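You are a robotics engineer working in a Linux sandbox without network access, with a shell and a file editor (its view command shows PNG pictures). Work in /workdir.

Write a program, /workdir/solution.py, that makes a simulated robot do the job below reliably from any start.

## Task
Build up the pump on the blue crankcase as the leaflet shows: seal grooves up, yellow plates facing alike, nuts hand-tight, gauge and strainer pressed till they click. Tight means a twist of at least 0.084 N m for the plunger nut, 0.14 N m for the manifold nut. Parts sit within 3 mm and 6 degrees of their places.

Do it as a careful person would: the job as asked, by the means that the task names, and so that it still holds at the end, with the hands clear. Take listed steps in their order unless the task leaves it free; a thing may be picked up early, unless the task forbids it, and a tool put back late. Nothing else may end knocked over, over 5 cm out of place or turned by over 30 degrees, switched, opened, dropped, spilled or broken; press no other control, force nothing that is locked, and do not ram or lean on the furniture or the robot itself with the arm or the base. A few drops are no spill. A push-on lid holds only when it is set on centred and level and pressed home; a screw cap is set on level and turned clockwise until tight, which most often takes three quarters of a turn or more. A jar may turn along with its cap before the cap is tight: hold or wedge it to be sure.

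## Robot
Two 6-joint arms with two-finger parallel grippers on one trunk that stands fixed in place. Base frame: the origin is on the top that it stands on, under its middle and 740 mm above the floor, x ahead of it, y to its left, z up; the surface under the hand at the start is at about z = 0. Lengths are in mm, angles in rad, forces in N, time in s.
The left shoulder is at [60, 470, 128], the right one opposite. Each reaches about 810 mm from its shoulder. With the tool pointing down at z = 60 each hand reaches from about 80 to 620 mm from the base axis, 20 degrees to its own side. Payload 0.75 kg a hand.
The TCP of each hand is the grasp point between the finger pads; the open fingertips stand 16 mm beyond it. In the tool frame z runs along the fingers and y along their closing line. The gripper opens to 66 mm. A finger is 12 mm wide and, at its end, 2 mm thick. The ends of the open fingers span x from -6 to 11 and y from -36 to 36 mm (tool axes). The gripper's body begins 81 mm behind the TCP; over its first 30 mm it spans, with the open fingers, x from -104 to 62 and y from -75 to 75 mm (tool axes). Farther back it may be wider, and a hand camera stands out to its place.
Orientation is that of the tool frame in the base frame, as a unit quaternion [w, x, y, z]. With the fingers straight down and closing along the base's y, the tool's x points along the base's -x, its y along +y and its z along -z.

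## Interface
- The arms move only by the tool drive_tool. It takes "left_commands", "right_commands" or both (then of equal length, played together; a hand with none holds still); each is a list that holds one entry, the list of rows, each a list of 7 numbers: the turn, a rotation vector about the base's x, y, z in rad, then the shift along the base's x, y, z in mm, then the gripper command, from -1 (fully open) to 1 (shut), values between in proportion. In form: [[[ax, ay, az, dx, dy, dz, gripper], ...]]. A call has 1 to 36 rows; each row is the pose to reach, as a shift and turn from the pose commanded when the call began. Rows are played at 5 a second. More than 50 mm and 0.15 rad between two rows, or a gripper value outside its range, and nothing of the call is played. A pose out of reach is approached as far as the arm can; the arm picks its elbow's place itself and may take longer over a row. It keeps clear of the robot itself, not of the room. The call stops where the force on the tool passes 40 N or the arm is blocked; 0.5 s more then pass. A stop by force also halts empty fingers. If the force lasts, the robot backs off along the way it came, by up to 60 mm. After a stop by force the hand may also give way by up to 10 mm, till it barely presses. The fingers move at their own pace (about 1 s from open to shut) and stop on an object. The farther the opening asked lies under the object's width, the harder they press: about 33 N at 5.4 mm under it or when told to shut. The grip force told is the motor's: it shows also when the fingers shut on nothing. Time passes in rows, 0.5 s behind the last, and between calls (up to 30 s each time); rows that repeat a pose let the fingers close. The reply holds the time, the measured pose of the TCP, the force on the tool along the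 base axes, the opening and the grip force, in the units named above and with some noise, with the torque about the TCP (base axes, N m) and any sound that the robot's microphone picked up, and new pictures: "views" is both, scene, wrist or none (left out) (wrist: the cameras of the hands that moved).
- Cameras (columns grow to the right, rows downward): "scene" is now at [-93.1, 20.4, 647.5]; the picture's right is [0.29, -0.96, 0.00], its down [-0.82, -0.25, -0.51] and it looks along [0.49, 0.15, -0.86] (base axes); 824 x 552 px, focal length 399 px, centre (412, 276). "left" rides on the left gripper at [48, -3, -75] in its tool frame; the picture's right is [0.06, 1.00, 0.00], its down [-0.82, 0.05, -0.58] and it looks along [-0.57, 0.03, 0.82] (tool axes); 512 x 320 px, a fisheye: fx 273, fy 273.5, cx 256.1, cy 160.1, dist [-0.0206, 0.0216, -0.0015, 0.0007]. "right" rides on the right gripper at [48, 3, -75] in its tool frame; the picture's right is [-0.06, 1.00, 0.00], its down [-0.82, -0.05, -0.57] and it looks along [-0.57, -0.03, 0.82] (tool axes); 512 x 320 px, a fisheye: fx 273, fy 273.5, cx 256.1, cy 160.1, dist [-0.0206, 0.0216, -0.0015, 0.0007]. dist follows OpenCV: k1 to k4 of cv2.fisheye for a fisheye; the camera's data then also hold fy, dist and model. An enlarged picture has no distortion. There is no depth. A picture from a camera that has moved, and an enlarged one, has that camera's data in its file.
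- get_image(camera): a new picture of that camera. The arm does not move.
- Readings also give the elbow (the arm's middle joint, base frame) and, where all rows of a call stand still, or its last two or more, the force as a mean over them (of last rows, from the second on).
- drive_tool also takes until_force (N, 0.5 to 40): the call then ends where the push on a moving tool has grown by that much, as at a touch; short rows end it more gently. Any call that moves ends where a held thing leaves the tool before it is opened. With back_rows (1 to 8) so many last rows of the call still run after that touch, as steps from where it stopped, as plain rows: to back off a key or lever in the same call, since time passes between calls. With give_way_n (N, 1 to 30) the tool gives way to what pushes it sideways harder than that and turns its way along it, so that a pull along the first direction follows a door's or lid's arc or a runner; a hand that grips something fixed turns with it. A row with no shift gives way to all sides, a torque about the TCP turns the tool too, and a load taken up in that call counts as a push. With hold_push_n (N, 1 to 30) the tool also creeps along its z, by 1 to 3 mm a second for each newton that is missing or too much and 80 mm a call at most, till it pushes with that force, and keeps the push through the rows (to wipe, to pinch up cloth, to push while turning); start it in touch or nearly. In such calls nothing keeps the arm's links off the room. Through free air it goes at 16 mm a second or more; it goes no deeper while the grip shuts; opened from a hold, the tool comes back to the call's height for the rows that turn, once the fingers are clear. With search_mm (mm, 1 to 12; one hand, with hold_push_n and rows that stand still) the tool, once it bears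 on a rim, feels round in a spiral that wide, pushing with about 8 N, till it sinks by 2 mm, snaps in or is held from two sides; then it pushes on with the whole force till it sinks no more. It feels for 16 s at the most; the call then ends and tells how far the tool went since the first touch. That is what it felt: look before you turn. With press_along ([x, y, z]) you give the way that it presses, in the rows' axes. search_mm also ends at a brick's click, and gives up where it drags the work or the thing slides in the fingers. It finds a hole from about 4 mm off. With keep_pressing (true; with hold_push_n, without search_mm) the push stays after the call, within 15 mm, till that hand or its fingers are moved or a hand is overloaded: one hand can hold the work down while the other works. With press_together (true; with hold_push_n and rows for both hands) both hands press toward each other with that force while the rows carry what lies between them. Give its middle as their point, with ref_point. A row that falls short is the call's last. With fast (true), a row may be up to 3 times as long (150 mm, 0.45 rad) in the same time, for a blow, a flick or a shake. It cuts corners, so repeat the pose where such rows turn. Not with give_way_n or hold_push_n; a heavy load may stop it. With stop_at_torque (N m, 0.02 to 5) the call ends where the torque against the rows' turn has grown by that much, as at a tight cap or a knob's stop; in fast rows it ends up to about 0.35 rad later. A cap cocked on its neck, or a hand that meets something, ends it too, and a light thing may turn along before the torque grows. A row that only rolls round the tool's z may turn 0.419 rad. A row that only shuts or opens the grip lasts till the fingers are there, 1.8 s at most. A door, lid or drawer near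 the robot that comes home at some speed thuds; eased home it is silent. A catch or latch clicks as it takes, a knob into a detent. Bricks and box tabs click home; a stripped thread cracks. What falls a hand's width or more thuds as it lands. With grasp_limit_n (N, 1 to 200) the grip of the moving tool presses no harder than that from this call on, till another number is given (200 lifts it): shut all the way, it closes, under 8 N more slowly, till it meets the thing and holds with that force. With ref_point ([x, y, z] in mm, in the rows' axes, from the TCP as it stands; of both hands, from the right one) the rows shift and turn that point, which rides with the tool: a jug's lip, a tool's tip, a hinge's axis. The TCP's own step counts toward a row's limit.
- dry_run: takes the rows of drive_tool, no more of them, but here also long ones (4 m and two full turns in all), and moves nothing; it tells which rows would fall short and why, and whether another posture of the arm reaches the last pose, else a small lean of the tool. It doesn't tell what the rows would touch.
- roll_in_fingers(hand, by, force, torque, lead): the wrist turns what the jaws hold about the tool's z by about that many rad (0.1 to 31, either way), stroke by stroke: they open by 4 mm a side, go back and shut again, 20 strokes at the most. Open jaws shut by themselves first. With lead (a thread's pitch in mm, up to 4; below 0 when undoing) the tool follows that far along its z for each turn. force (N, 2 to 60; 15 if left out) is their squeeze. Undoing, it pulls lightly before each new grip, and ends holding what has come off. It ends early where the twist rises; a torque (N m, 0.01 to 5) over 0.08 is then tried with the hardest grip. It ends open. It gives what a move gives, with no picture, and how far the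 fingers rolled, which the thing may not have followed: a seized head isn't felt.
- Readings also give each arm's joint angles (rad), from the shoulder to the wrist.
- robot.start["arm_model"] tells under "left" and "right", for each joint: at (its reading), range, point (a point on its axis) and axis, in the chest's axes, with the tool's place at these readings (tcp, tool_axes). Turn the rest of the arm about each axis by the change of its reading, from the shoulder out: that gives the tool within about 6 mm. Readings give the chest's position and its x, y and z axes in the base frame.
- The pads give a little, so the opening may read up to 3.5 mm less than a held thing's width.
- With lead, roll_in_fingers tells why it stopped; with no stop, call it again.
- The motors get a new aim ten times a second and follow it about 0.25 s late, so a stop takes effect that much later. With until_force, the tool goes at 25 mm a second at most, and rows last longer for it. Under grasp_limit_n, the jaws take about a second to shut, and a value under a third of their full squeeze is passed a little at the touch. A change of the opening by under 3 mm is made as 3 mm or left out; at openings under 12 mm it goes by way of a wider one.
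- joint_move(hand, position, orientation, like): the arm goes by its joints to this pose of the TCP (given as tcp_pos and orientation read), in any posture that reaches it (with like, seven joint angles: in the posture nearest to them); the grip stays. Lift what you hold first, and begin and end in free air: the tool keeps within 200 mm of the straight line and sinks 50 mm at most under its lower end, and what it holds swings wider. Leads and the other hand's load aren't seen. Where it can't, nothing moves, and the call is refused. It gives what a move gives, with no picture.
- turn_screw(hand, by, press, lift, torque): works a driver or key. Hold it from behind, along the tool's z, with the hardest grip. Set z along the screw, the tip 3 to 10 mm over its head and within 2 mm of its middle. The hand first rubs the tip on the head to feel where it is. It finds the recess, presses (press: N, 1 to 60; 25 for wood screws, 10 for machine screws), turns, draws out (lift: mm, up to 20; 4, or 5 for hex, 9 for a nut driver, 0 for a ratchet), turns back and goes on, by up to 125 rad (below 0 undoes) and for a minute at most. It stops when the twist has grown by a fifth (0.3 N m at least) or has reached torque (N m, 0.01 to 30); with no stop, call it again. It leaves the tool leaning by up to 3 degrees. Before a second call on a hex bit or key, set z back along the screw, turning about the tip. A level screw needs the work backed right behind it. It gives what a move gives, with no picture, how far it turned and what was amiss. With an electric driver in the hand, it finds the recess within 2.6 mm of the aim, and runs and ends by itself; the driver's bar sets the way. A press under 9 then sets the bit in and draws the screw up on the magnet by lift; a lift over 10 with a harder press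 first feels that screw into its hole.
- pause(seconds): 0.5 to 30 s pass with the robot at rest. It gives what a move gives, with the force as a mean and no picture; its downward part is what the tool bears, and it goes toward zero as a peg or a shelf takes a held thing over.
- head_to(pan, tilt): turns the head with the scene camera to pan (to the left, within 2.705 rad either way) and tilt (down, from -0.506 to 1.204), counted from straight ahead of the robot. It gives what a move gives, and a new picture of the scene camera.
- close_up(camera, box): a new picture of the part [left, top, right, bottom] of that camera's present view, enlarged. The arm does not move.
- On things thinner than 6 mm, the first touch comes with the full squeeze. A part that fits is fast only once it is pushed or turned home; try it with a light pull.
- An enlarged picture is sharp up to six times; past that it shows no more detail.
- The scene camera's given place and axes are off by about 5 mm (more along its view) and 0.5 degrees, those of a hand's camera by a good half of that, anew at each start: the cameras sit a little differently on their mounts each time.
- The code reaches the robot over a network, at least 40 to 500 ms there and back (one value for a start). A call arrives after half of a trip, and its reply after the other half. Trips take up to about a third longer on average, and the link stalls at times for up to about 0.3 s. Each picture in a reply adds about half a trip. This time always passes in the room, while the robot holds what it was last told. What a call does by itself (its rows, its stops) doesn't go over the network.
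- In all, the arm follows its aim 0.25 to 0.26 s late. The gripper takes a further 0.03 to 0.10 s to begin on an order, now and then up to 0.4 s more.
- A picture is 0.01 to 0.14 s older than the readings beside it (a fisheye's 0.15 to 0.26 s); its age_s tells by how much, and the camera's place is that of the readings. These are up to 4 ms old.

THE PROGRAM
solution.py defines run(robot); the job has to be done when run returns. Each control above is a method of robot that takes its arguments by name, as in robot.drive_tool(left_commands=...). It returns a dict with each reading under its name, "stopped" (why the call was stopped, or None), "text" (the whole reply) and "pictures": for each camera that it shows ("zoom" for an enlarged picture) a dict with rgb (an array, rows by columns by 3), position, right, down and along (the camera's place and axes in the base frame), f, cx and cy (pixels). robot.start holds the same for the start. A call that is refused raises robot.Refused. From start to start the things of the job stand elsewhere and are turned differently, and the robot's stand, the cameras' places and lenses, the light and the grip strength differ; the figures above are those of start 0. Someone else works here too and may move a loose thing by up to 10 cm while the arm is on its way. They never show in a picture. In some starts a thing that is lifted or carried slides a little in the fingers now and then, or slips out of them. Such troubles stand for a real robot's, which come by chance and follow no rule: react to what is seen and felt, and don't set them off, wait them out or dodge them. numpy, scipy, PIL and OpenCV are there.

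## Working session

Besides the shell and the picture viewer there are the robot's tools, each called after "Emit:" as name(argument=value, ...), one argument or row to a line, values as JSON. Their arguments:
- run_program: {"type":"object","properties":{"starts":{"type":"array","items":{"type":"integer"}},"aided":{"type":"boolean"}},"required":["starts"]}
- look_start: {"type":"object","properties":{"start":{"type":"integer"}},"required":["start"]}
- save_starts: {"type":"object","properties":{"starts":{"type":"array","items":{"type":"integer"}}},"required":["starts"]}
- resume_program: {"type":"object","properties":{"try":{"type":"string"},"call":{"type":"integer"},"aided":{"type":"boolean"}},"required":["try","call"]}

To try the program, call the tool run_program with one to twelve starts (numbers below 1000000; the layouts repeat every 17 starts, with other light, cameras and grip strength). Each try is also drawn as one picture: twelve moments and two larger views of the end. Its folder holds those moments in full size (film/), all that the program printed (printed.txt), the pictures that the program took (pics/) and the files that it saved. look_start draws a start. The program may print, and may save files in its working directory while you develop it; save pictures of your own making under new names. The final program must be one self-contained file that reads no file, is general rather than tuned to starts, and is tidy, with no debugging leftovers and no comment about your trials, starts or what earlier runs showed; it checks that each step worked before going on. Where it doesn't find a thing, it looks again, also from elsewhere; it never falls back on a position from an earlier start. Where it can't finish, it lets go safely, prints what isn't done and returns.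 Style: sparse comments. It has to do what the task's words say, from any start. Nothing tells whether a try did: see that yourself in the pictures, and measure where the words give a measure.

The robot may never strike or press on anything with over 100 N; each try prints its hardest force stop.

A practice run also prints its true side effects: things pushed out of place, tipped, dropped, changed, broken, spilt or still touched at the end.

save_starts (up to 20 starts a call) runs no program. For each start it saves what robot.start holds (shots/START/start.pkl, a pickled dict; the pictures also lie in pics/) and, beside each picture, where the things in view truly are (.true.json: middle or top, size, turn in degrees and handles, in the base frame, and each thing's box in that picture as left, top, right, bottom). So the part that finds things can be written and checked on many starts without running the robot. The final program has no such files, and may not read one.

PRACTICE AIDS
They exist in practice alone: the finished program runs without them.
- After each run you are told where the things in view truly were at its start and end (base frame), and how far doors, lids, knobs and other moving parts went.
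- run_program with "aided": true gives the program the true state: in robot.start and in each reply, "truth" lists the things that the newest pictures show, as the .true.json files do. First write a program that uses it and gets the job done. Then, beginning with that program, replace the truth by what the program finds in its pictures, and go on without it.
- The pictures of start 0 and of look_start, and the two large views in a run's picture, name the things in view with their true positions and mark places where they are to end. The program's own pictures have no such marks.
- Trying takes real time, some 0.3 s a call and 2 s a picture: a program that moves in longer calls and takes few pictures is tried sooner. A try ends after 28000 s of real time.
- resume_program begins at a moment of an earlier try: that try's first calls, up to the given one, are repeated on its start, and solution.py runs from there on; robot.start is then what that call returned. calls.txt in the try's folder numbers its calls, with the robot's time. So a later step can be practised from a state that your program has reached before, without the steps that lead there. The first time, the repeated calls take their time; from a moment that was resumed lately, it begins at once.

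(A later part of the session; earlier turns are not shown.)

Emit:
run_program(
  starts=[0],
  aided=true,
)

```text
start 0: the program crashed; ended at 193 s after 93 calls; force stops 0; side effects: none; picture: runs/023_start0/film.png
truly, at the start (base frame, mm): oil seal middle [114.0, 195.0, 4.0], turned 106.0 degrees; ceramic plunger middle [358.0, 158.0, 15.0], turned -38.0 degrees; seal housing middle [74.0, 136.0, 6.0], turned 48.0 degrees; water seal middle [320.0, -45.0, 5.0], turned -178.0 degrees; oil seal middle [118.0, 340.0, 4.0], turned 164.0 degrees; ceramic plunger middle [278.0, 363.0, 15.0], turned -100.0 degrees; seal housing middle [430.0, 104.0, 6.0], turned -146.0 degrees; water seal middle [182.0, 28.0, 5.0], turned -80.0 degrees; oil seal middle [363.0, 287.0, 4.0], turned -81.0 degrees; ceramic plunger middle [422.0, 183.0, 15.0], turned 82.0 degrees; seal housing middle [294.0, -183.0, 6.0], turned 66.0 degrees; water seal middle [344.0, -103.0, 5.0], turned -30.0 degrees; pump manifold middle [453.0, -75.0, 26.0], turned 100.0 degrees; plunger nut middle [475.0, 198.0, 6.0], turned 56.0 degrees; plunger nut middle [484.0, 466.0, 6.0], turned 72.0 degrees; plunger nut middle [317.0, 377.0, 6.0], turned -56.0 degrees
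truly, at the end (base frame, mm): oil seal middle [275.0, 108.0, 77.0], turned -151.0 degrees; ceramic plunger middle [358.0, 158.0, 15.0], turned -38.0 degrees; seal housing middle [74.0, 136.0, 6.0], turned 48.0 degrees; water seal middle [320.0, -45.0, 5.0], turned -178.0 degrees; oil seal middle [118.0, 340.0, 4.0], turned 164.0 degrees; ceramic plunger middle [278.0, 363.0, 15.0], turned -100.0 degrees; seal housing middle [430.0, 104.0, 6.0], turned -146.0 degrees; water seal middle [182.0, 28.0, 5.0], turned -80.0 degrees; oil seal middle [276.0, 298.0, 4.0], turned -68.0 degrees; ceramic plunger middle [422.0, 183.0, 15.0], turned 82.0 degrees; seal housing middle [294.0, -183.0, 6.0], turned 66.0 degrees; water seal middle [344.0, -103.0, 5.0], turned -30.0 degrees; pump manifold middle [453.0, -75.0, 26.0], turned 100.0 degrees; plunger nut middle [475.0, 198.0, 6.0], turned 56.0 degrees; plunger nut middle [484.0, 466.0, 6.0], turned 72.0 degrees; plunger nut middle [317.0, 377.0, 6.0], turned -56.0 degrees
Traceback (most recent call last):
  File "solution.py", line 1388, in run
    try: go(Counting(robot))
         ~~^^^^^^^^^^^^^^^^^
  File "solution.py", line 1418, in go
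    for y in RODS: put(w,Seat(OIL_SEAL,y,DECK-9,DECK,ROD_TOP,6),(19,12))
                   ~~~^^^^^^^^^^^^^^^^^^^^^^^^^^^^^^^^^^^^^^^^^^^^^^^^^^
  File "solution.py", line 1410, in put
    plan,held=fetch(w,seat); arm=plan.arm
              ~~~~~^^^^^^^^
  File "solution.py", line 1406, in fetch
    return plan,w.pick(part,plan)
                ~~~~~~^^^^^^^^^^^
  File "solution.py", line 1247, in pick
    self.see(arm, part, radius)
    ~~~~~~~~^^^^^^^^^^^^^^^^^^^
  File "solution.py", line 1218, in see
    raise Lost(f"the {kind.name} is not where it was")
<run_path>.Lost: the oil seal is not where it was
```

```bash
cd /workdir && cut -c1-130 runs/023_start0/say.txt | grep -v "    lower" | head -120; grep -c "    lower" runs/023_start0/say.txt
```

```text
CHECKPOINT cal call 41 t 102.7
oil seal -42.0 left 17.0 lean 0.0 t 102.7 cpu 2.395
  see oil seal [122.33 205.39  -0.51] moved [ 0.67  3.02 -0.51] 0.888
  see oil seal [122.17 205.69  -0.46] moved [-0.16  0.3   0.05] 0.82
    settled 0 [-1.71  0.16 -1.14 -4.61 -1.85 -0.56]
    settled 1 [ 0.69 -0.28 -0.34 -4.87 -9.44  9.13]
  shut 21.8 7.9 [ 0.37  0.09 -0.45] 134.5
  held [ 3.75  0.21 20.44] change [ 0.57  0.2  -0.9   0.1   0.12  0.05] 0.693 21.8
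  held [ 3.67  0.23 20.75] change [ 0.09  0.02 -0.31 -0.05  0.06  0.01] 0.592 21.8
  pump [-0.29  0.02 -0.17  0.01  0.12  0.06] 0.977
    settled 3 [ -0.45   0.2   -0.16 -10.94  12.03  -1.81]
  peck (0, 0) -0.875 153.5
  home 5.051 23.2
    settled 1 [-0.7  -0.26  1.21  5.82 -3.01  2.73]
  before tamp 0.834 17.9
    press 12 [-2.6, 2.4, 18.9] [284.05 113.5   98.71] False
  after tamp 0.644
  seated [ 0.09 -0.13  1.05] 0.415
oil seal 0.0 left 17.0 lean 0.0 t 183.7 cpu 1.391
  see oil seal [396.56 288.19   0.78] moved [27.   -9.17  0.78] 0.048
20
```

```bash
cd /workdir; ls dev tmp; wc -l dev/*.py
```

```text
dev:
build.py
dbg.py
e1.py
e2.py
e3.py
e4.py
e5.py
lib0.py
off.py
p1_core.py
p2_parts.py
p3_arm.py
p4_bench.py
p5_job.py
p6_handle.py
vis0.py
x1.py
x2.py
x3.py
x4.py
x5.py

tmp:
a.py
a1.py
a4.py
a5.py
ba1.pkl
ba1.py
ba2.py
ba3.py
ba4.py
ba5.py
c1.py
c2.py
ed.py
g1.py
h1.py
k2.pkl
k2.py
kin1.py
m0.png
m1.png
m2.png
m3.png
m4.png
mk.py
mont.py
o.png
o2.png
plot.py
rz.pkl
rz.py
w1.py
   11 dev/build.py
   42 dev/dbg.py
   11 dev/e1.py
   22 dev/e2.py
   29 dev/e3.py
   14 dev/e4.py
   20 dev/e5.py
   71 dev/lib0.py
   55 dev/off.py
  358 dev/p1_core.py
  115 dev/p2_parts.py
  351 dev/p3_arm.py
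  135 dev/p4_bench.py
  115 dev/p5_job.py
  269 dev/p6_handle.py
   51 dev/vis0.py
   52 dev/x1.py
   31 dev/x2.py
   42 dev/x3.py
   34 dev/x4.py
   35 dev/x5.py
 1863 total
```

```bash
cd /workdir; cat dev/p1_core.py dev/p2_parts.py
```

```text
"""Builds the plunger pump on the blue crankcase. Lengths in mm, angles in rad."""
import itertools

import cv2
import numpy as np
from scipy.spatial.transform import Rotation

UP = np.array([0.0, 0.0, 1.0])


class Trouble(Exception):
    """A step did not work."""


# ---------------------------------------------------------------- frames

def vec(*values):
    return np.array(values, float)


def norm(v):
    return float(np.linalg.norm(v))


def unit(v):
    return v / (norm(v) + 1e-12)


def wrap(angle, period=2 * np.pi):
    return (angle + period / 2) % period - period / 2


def rot_x(a):
    return np.array([[1, 0, 0], [0, np.cos(a), -np.sin(a)], [0, np.sin(a), np.cos(a)]])


def rot_y(a):
    return np.array([[np.cos(a), 0, np.sin(a)], [0, 1, 0], [-np.sin(a), 0, np.cos(a)]])


def rot_z(a):
    return np.array([[np.cos(a), -np.sin(a), 0], [np.sin(a), np.cos(a), 0], [0, 0, 1]])


def turn(w):
    return cv2.Rodrigues(np.array(w, float))[0]


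def turn_of(R):
    return Rotation.from_matrix(R).as_rotvec()


def turn_onto(a, b):
    """The least rotation that takes direction a to direction b."""
    axis = np.cross(a, b)
    return turn(unit(axis) * np.arctan2(norm(axis), a @ b))


def frame(p=(0, 0, 0), R=np.eye(3)):
    T = np.eye(4)
    T[:3, :3], T[:3, 3] = R, p
    return T


def inv(T):
    return frame(-T[:3, :3].T @ T[:3, 3], T[:3, :3].T)


def carry(T, points):
    return np.asarray(points, float) @ T[:3, :3].T + T[:3, 3]


def shifted(T, by):
    return frame(T[:3, 3] + by, T[:3, :3])


def nudge(x):
    return frame(x[:3], turn(x[3:]))


def nudge_of(T):
    return np.r_[T[:3, 3], turn_of(T[:3, :3])]


def yaw_of(T):
    return float(np.arctan2(T[1, 0], T[0, 0]))


def tilt_of(T):
    return float(np.arccos(np.clip(T[2, 2], -1, 1)))


def facing(yaw, pitch=0.0, roll=0.0):
    """Tool axes with the fingers down and the camera looking along yaw; pitch lowers the camera's side."""
    return rot_z(yaw) @ np.diag([-1.0, 1.0, -1.0]) @ rot_y(-pitch) @ rot_x(roll)


# ---------------------------------------------------------------- shapes

class Shape:
    """Edges to look for, and the solids that may hide them."""

    def __init__(self):
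        self.points, self.tangents = np.zeros((0, 3)), np.zeros((0, 3))
        self.posts, self.blocks, self.domes = [], [], []

    def add(self, points, tangents):
        self.points, self.tangents = np.vstack([self.points, points]), np.vstack([self.tangents, tangents])
        return self

    def ring(self, r, z, at=(0, 0), count=36):
        a = (np.arange(count) + 0.5) * 2 * np.pi / count
        c, s = np.cos(a), np.sin(a)
        return self.add(np.c_[at[0] + r * c, at[1] + r * s, z + 0 * a], np.c_[-s, c, 0 * a])

    def line(self, a, b, gap=4.0):
        a, b = np.array(a, float), np.array(b, float)
        count = max(2, round(norm(b - a) / gap))
        t = (np.arange(count)[:, None] + 0.5) / count
        return self.add(a + (b - a) * t, np.tile(unit(b - a), (count, 1)))

    def outline(self, half_x, half_y, z, corner, gap=4.0):
        for s in (-1, 1):
            self.line((s * half_x, corner - half_y, z), (s * half_x, half_y - corner, z), gap)
            self.line((corner - half_x, s * half_y, z), (half_x - corner, s * half_y, z), gap)
        return self

    def post(self, r, z0, z1, at=(0, 0), sides=0):
        """An upright cylinder; sides is the number of edge points on each flank."""
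        self.posts.append((at[0], at[1], r, z0, z1, sides))
        return self

    def hexagon(self, across, z0, z1):
        """A prism with flats toward +y and -y."""
        corners = [across / np.sqrt(3) * vec(np.cos(a), np.sin(a), 0) for a in np.arange(7) * np.pi / 3]
        for a, b in zip(corners, corners[1:]):
            self.line(a + z0 * UP, b + z0 * UP, across / 9).line(a + z0 * UP, a + (z1 - 0.7) * UP, (z1 - z0) / 5)
            self.line(a + (z1 - 0.35) * UP, b + (z1 - 0.35) * UP, across / 9)
        return self.post(across / 2, z0, z1 - 0.5)

    def dome(self, r, z, rise):
        self.domes.append((r, z, rise))
        return self.post(0.85 * r, z, z + 0.5 * rise).post(0.5 * r, z, z + 0.85 * rise)

    def block(self, low, high):
        self.blocks.append((np.array(low, float), np.array(high, float)))
        return self

    def join(self, other, at=(0, 0, 0), edges=True):
        if edges:
            self.add(other.points + at, other.tangents)
        for x, y, r, z0, z1, sides in other.posts:
            self.post(r, z0 + at[2], z1 + at[2], (x + at[0], y + at[1]), sides * edges)
        for low, high in other.blocks:
            self.block(low + at, high + at)
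        return self

    def squashed(self, scale):
        """Pressed along y to this share of its width, and bulging along x."""
        shape, stretch = Shape(), vec(1.25 - 0.25 * scale, scale, 1)
        shape.posts = [(x, y, r * scale, *rest) for x, y, r, *rest in self.posts]
        return shape.add(self.points * stretch, self.tangents * stretch)

    def hides(self, points, eye, slack=0.25):
        ray = eye - points + 1e-9
        hidden = np.zeros(len(points), bool)
        a = (ray[:, :2] ** 2).sum(1)
        for x, y, r, z0, z1, _ in self.posts:
            off = points[:, :2] - (x, y)
            b = (off * ray[:, :2]).sum(1)
            d = b * b - a * ((off ** 2).sum(1) - (r - slack) ** 2)
            root = np.sqrt(np.maximum(d, 0))
            t0, t1 = (z0 + slack - points[:, 2]) / ray[:, 2], (z1 - slack - points[:, 2]) / ray[:, 2]
            enter = np.maximum(np.maximum((-b - root) / a, np.minimum(t0, t1)), 0)
            hidden |= (d > 0) & (np.minimum(np.minimum((root - b) / a, np.maximum(t0, t1)), 1) > enter)
        for low, high in self.blocks:
            t0, t1 = (low + slack - points) / ray, (high - slack - points) / ray
            hidden |= np.minimum(np.maximum(t0, t1).min(1), 1) > np.maximum(np.minimum(t0, t1).max(1), 0)
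        return hidden

    def edges(self, eye):
        points, tangents = [self.points], [self.tangents]
        for x, y, r, z0, z1, sides in self.posts:
            away = np.hypot(eye[0] - x, eye[1] - y)
            if sides and away > 1.5 * r:
                for s in (-1, 1):
                    a = np.arctan2(eye[1] - y, eye[0] - x) + s * np.arccos(r / away)
                    z = z0 + (z1 - z0) * (np.arange(sides) + 0.5) / sides
                    points.append(np.c_[x + r * np.cos(a) + 0 * z, y + r * np.sin(a) + 0 * z, z])
                    tangents.append(np.tile(UP, (sides, 1)))
        for r, z, rise in self.domes:
            way = unit((eye - z * UP) / (r, r, rise))
            side = unit(np.cross(way, UP))
            a = np.linspace(0.25, np.pi - 0.25, 14)[:, None]
            points.append((np.cos(a) * side + np.sin(a) * np.cross(side, way)) * (r, r, rise) + z * UP)
            tangents.append((np.cos(a) * np.cross(side, way) - np.sin(a) * side) * (r, r, rise))
        points, tangents = np.vstack(points), np.vstack(tangents)
        seen = ~self.hides(points, eye)
        return points[seen], tangents[seen]


# ---------------------------------------------------------------- pictures

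def picture_pose(picture):
    u, _, v = np.linalg.svd(np.array([picture["right"], picture["down"], picture["along"]], float).T)
    return frame(picture["position"], u @ v)


def pick_up(image, uv):
    uv = np.atleast_2d(uv).astype(np.float32)
    flat = uv[None] if uv.ndim == 2 else uv
    out = cv2.remap(image, flat[..., 0], flat[..., 1], cv2.INTER_LINEAR, borderMode=cv2.BORDER_REPLICATE)
    return out[0] if uv.ndim == 2 else out


def direction_field(image, floor=0.02):
    """Per pixel, the doubled edge direction, of length near 1 on a clear edge."""
    gx, gy = cv2.Sobel(image, -1, 1, 0) / 8, cv2.Sobel(image, -1, 0, 1) / 8
    xx, xy, yy = (gx * gx).sum(2), (gx * gy).sum(2), (gy * gy).sum(2)
    scale = xx + yy + floor ** 2
    return (xx - yy) / scale, 2 * xy / scale


class Fit:
    def __init__(self, pose, information, share, count):
        self.pose, self.information, self.share, self.count = pose, information, share, count


class View:
    """An undistorted picture and the pose of its camera."""

    def __init__(self, picture, pose=None):
        self.rgb = np.ascontiguousarray(picture["rgb"][..., :3])
        self.f, self.centre = picture["f"], vec(picture["cx"], picture["cy"]) - 0.5
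        self.pose = picture_pose(picture) if pose is None else pose
        self.image = cv2.GaussianBlur(np.sqrt(self.rgb.astype(np.float32) / 255), (0, 0), 0.7)
        self.open = np.zeros(self.rgb.shape[:2], np.float32)
        self.open[3:-3, 3:-3] = 1

    @property
    def eye(self):
        return self.pose[:3, 3]

    def pixels(self, local):
        return self.f * local[..., :2] / np.maximum(local[..., 2:], 1e-3) + self.centre

    def project(self, points):
        return self.pixels(carry(inv(self.pose), points))

    def onto(self, uv, z):
        ray = self.pose[:3, :3] @ np.r_[(np.asarray(uv) - self.centre) / self.f, 1]
        return self.eye + ray * (z - self.eye[2]) / ray[2]

    def shows(self, uv):
        return pick_up(self.open, uv) > 0.99

    def cover(self, points, margin=3):
        """Marks the hull of these points as hidden."""
        uv = np.clip(self.project(points), -1e4, 1e4).astype(np.int32)
        hull = cv2.convexHull(uv)
        cv2.fillConvexPoly(self.open, hull, 0)
        cv2.polylines(self.open, [hull], True, 0, 2 * margin)

    def from_above(self, image, low, size, z, cell):
        """The image as it falls on the plane z; rows run along y, columns along x."""
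        K = np.array([[self.f, 0, self.centre[0]], [0, self.f, self.centre[1]], [0, 0, 1]])
        H = K @ inv(self.pose)[:3] @ np.array([[cell, 0, low[0]], [0, cell, low[1]], [0, 0, z], [0, 0, 1]])
        return cv2.warpPerspective(image, H, tuple(int(s) for s in size), flags=cv2.INTER_LINEAR | cv2.WARP_INVERSE_MAP)

    def tints(self, table=None):
        """Per pixel, how much redder, yellower and brighter than the wood it is; table marks where wood is expected."""
        log = np.log(cv2.GaussianBlur(self.image, (0, 0), 0.5) + 0.02)
        tints = np.dstack([log[..., 0] - log[..., 1], log[..., 1] - log[..., 2], log.mean(2)])
        sample = tints[::3, ::3][(self.open if table is None else table)[::3, ::3] > 0]
        warm = sample[(sample[:, 0] > 0.02) & (sample[:, 1] > 0.07) & (sample[:, 2] > -0.8)]
        return tints - np.median(warm if len(warm) > 50 else tints.reshape(-1, 3), axis=0)

    def trace(self, shape, pose):
        """The shape's visible edge points, their pixels and the edge normals there."""
        to_camera = inv(self.pose) @ pose
        points, tangents = shape.edges(inv(to_camera)[:3, 3])
        uv = self.pixels(carry(to_camera, points))
        along = self.pixels(carry(to_camera, points + 0.01 * tangents)) - uv
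        along /= np.linalg.norm(along, axis=1, keepdims=True) + 1e-12
        return points, uv, np.c_[-along[:, 1], along[:, 0]]

    def search(self, shape, pose, radius, plane=None):
        """Slides the shape by up to radius mm, square to plane or to the view, to where its edges match best."""
        points, uv, normals = self.trace(shape, pose)
        depth = carry(inv(self.pose) @ pose, points)[:, 2].mean()
        shrink = max(1.0, self.f / depth / 1.5)
        size = (np.array(self.rgb.shape[1::-1]) / shrink).astype(int)
        scale = size / np.array(self.rgb.shape[1::-1])
        small = cv2.GaussianBlur(cv2.resize(self.image, size, interpolation=cv2.INTER_AREA), (0, 0), 0.7)
        clear = cv2.resize(self.open, size, interpolation=cv2.INTER_AREA)
        r = int(radius * self.f / depth / shrink) + 1
        fields = [np.pad(cv2.GaussianBlur(f, (0, 0), 0.8) * clear + 0.0, 2 * r + 2) for f in direction_field(small)]
        votes = np.zeros((2 * r + 1, 2 * r + 1), np.float32)
        for (u, v), (x, y) in zip(np.round((uv + 0.5) * scale - 0.5).astype(int) + r + 2, normals):
            if 0 <= u < fields[0].shape[1] - 2 * r and 0 <= v < fields[0].shape[0] - 2 * r:
                window = np.s_[v:v + 2 * r + 1, u:u + 2 * r + 1]
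                votes += (x * x - y * y) * fields[0][window] + 2 * x * y * fields[1][window]
        row, column = np.unravel_index(votes.argmax(), votes.shape)
        slide = np.r_[(vec(column, row) - r) / scale * depth / self.f, 0]
        slide, sight = self.pose[:3, :3] @ slide, carry(pose, points).mean(0) - self.eye
        return shifted(pose, slide if plane is None else slide - (sight + slide) * (slide @ plane) / ((sight + slide) @ plane))

    def nearest_edges(self, uv, normals, reach):
        steps = np.arange(-reach - 1, reach + 1.01, 0.5)
        line = uv[:, None] + steps[None, :, None] * normals[:, None]
        across = normals[:, None, ::-1] * (1.5, -1.5)
        profile = sum(pick_up(self.image, line + k * across) for k in (-1, 0, 1)) / 3
        slope, steps = np.linalg.norm(profile[:, 2:] - profile[:, :-2], axis=2), steps[1:-1]
        peak = (slope[:, 1:-1] > slope[:, 2:]) & (slope[:, 1:-1] >= slope[:, :-2])
        merit = peak * np.minimum(slope[:, 1:-1], 0.07) * np.exp(-0.5 * (steps[1:-1] / (0.7 * reach)) ** 2)
        k, i = np.arange(len(uv)), merit.argmax(1) + 1
        a, b, c = slope[k, i - 1], slope[k, i], slope[k, i + 1]
        offset = steps[i] + 0.25 * (a - c) / np.minimum(a - 2 * b + c, -1e-6)
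        strength = np.clip((b - 0.012) / 0.03, 0, 1) * (merit.max(1) > 0)
        return np.where(strength > 0, offset, 0), strength

    def fit(self, shape, pose, spread, prior=None, reaches=(8, 5, 3, 2)):
        """Moves the pose till the shape's edges lie on the picture's; spread is the doubt about prior."""
        prior = pose if prior is None else prior
        stiffness = np.diag(1 / np.array(spread, float) ** 2)
        for reach in reaches:
            points, uv, normals = self.trace(shape, pose)
            keep = self.shows(uv) if len(uv) else []
            if np.sum(keep) < 6:
                return Fit(pose, np.zeros((6, 6)), 0.0, 0)
            points, uv, normals = points[keep], uv[keep], normals[keep]
            offset, strength = self.nearest_edges(uv, normals, reach)
            goal, soft = (uv * normals).sum(1) + offset, max(0.6, reach / 4)
            for step in range(5):
                to_camera = inv(self.pose) @ pose
                local = carry(to_camera, points)
                miss = goal - (self.pixels(local) * normals).sum(1)
                pull = np.c_[normals, -(normals * local[:, :2]).sum(1) / local[:, 2]] * self.f / local[:, 2:]
                pull = pull @ to_camera[:3, :3]
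                J = np.c_[pull, np.cross(points, pull)]
                weight = strength / (1 + (miss / (soft * max(1, 3 - step))) ** 2) / (2 * soft) ** 2
                information = J.T @ (J * weight[:, None])
                gradient = J.T @ (weight * miss) + stiffness @ nudge_of(inv(pose) @ prior)
                pose = pose @ nudge(np.linalg.solve(information + stiffness, gradient))
        matched = strength * (np.abs(miss) < 1.2)
        return Fit(pose, information, float(matched.mean()), float(matched.sum()))

    def locate(self, shape, pose, radius, spread, turns=(0,), enough=0.7, plane=None):
        """Search and fit, from the pose turned (about plane or the view) by each of turns till one fits well."""
        best = None
        for angle in turns:
            axis = unit(pose[:3, 3] - self.eye) if plane is None else plane
            start = frame(pose[:3, 3], turn(angle * axis) @ pose[:3, :3])
            fit = self.fit(shape, self.search(shape, start, radius, plane), spread, reaches=(14, 10, 6, 4, 3, 2))
            best = fit if best is None or fit.count > best.count else best
            if best.share > enough:
                break
        return best


# ---------------------------------------------------------------- the pump

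DECK, ROD_TOP, STUD_TOP = 82.0, 121.4, 146.3
RODS, STUDS = (-42.0, 0.0, 42.0), (-76.0, 76.0)


def crankcase_shape():
    """The bare crankcase: y along the row of rods, the yellow plate toward -x."""
    shape = Shape().outline(25.7, 89.6, DECK, 6).outline(50, 115, 8, 4, gap=6)
    shape.block((-25.5, -89, 0), (25.5, 89, DECK - 1.2)).block((-45, -80, 0), (45, 80, 60))
    shape.block((-10, -115, 27), (10, 0, 52)).block((-50, -115, 0), (50, 115, 8))
    for x in (-38, 38):
        shape.post(7, 8, 14, (x, -103)).post(7, 8, 14, (x, 103))
    for y in RODS:
        shape.ring(12.5, DECK, (0, y), 24).ring(3, ROD_TOP, (0, y), 10).post(3.9, DECK - 2, ROD_TOP - 2, (0, y), 8)
    for y in STUDS:
        shape.ring(3, STUD_TOP, (0, y), 10).post(3.85, DECK, STUD_TOP - 3, (0, y), 12)
    return shape


def manifold_shape():
    """Lying along y as it sits on the pump: the red port toward -y."""
    shape = Shape().block((-19, -62, 0), (19, 62, 52)).block((-11.4, -76, 0), (11.4, 76, 52))
    shape.block((-22, -50, 28), (22, 50, 44))
    a = (np.arange(14) + 0.5) * np.pi / 14
    for s in (-1, 1):
        shape.ring(12.4, 52, (0, 21 * s), 28).ring(5.05, 52, (0, 21 * s), 16).ring(6.4, 52, (0, 21 * s), 16)
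        shape.ring(4.4, 52, (0, 76 * s), 16).post(11.4, 0, 52, (0, 76 * s)).line((19.05 * s, -52, 52), (19.05 * s, 52, 52))
        shape.add(np.c_[11.4 * np.cos(a), s * (76 + 11.4 * np.sin(a)), 52 + 0 * a], np.c_[-np.sin(a), s * np.cos(a), 0 * a])
        for x in (-11.4, 11.4):
            shape.line((x, 65 * s, 52), (x, 76 * s, 52), 3)
    return shape


def turned(rings, *posts):
    shape = Shape()
    for r, z in rings:
        shape.ring(r, z, count=int(np.clip(3 * r, 12, 36)))
    for r, z0, z1, sides in posts:
        shape.post(r, z0, z1, sides=sides)
    return shape


def dome_nut(across, height, r, rise):
    return Shape().hexagon(across, 0, height).ring(r, height).dome(r, height, rise)


class Kind:
    """A sort of part. It is gripped across width at the height hold, with the force squeeze, by a hand that may lean."""

    def __init__(self, name, shape, width, height, hold, squeeze, lean=0.4, flats=0):
        self.name, self.shape, self.width, self.height = name, shape, width, height
        self.hold, self.squeeze, self.lean, self.flats = hold, squeeze, lean, flats
        self.girth, self.size = width, max(height, 2 * np.abs(shape.points[:, :2]).max())


OIL_SEAL = Kind("oil seal", turned([(12, 8.54), (9.42, 9), (5.34, 9), (12, 0.6), (7.84, 8.3)], (12, 0, 8.4, 4)),
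                24, 9, 6.2, 10)
PLUNGER = Kind("ceramic plunger", turned([(8, 29), (7.2, 30), (4.23, 30), (8, 0.45)], (8, 0, 29, 10)), 16, 30, 19, 20)
PLUNGER_NUT = Kind("plunger nut", dome_nut(13, 9.3, 6.2, 3.2), 13, 12.6, 5, 20, lean=0, flats=6)
HOUSING = Kind("seal housing", turned([(14, 11.25), (13.32, 12), (8.35, 12), (14, 6.85), (14, 4), (14, 0.15)],
                                      (14, 0, 11.2, 4)), 28, 12, 6.5, 20)
WATER_SEAL = Kind("water seal", turned([(12, 8.7), (11.38, 9.3), (8.9, 9.25), (8.09, 9.25), (11.9, 0.7)], (12, 0, 8.4, 4)),
                  24, 9.3, 5.8, 10)
MANIFOLD = Kind("pump manifold", manifold_shape(), 40, 52, 34, 200, flats=2)
CAP_NUT = Kind("manifold nut", dome_nut(19, 13.8, 8.9, 5.5), 19, 19.3, 6.5, 25, lean=0, flats=6)
GAUGE = Kind("gauge", turned([(20, 44.5), (17.5, 45), (1.75, 43.5), (19, 26.4)], (19, 26.4, 42, 8), (20, 41, 44.4, 0),
                             (4.9, 0, 26, 0)), 39, 45, 35, 30, lean=0.8)
STRAINER = Kind("strainer", turned([(11, 12.4), (10.7, 33.5), (7.45, 33.5), (4.9, 0.8), (4.9, 5.6), (4.9, 7.2)],
                                   (11, 12.6, 33, 10), (4.9, 0, 12.4, 6)), 22, 33.5, 23, 30, lean=0.8)


class Part:
    """A loose part; the origin of its pose is the middle of its foot. It may stand in for another in a plan."""

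    def __init__(self, kind, pose, instead=None):
        self.kind, self.pose, self.instead = kind, pose, instead

    @property
    def middle(self):
        return carry(self.pose, UP * self.kind.height / 2)

    @property
    def posture(self):
        """1 upright, 0 on its side, -1 upside down."""
        return round(self.pose[2, 2])

    def level_pose(self):
        """The pose made exactly upright or, for a part on its side, exactly level with its x down."""
        if self.posture:
            R = turn_onto(self.pose[:3, 2], self.posture * UP) @ self.pose[:3, :3]
        else:
            R = rot_z(np.arctan2(self.pose[1, 2], self.pose[0, 2])) @ rot_y(np.pi / 2)
        return frame(self.middle, R) @ frame(-UP * self.kind.height / 2)


class Seat:
    """A part's place on the pump: its foot at the height z, with the fingers above floor.

    On the way down the foot meets its rod or hole at the height entry, and is surely on once it is bite lower."""

    def __init__(self, kind, y, z, floor, entry, bite):
        self.kind, self.y, self.z, self.floor, self.entry, self.bite = kind, y, z, floor, entry, bite
        self.pose = frame((0, y, z))


def unlike_wood(tints):
    red, yellow, bright = np.moveaxis(tints, -1, 0)
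    return (np.abs(red) > 0.045) | (np.abs(yellow) > 0.075) | (bright < -0.42)


def blueness(image):
    return image[..., 2] - np.maximum(image[..., 0], image[..., 1] - 0.02)
```

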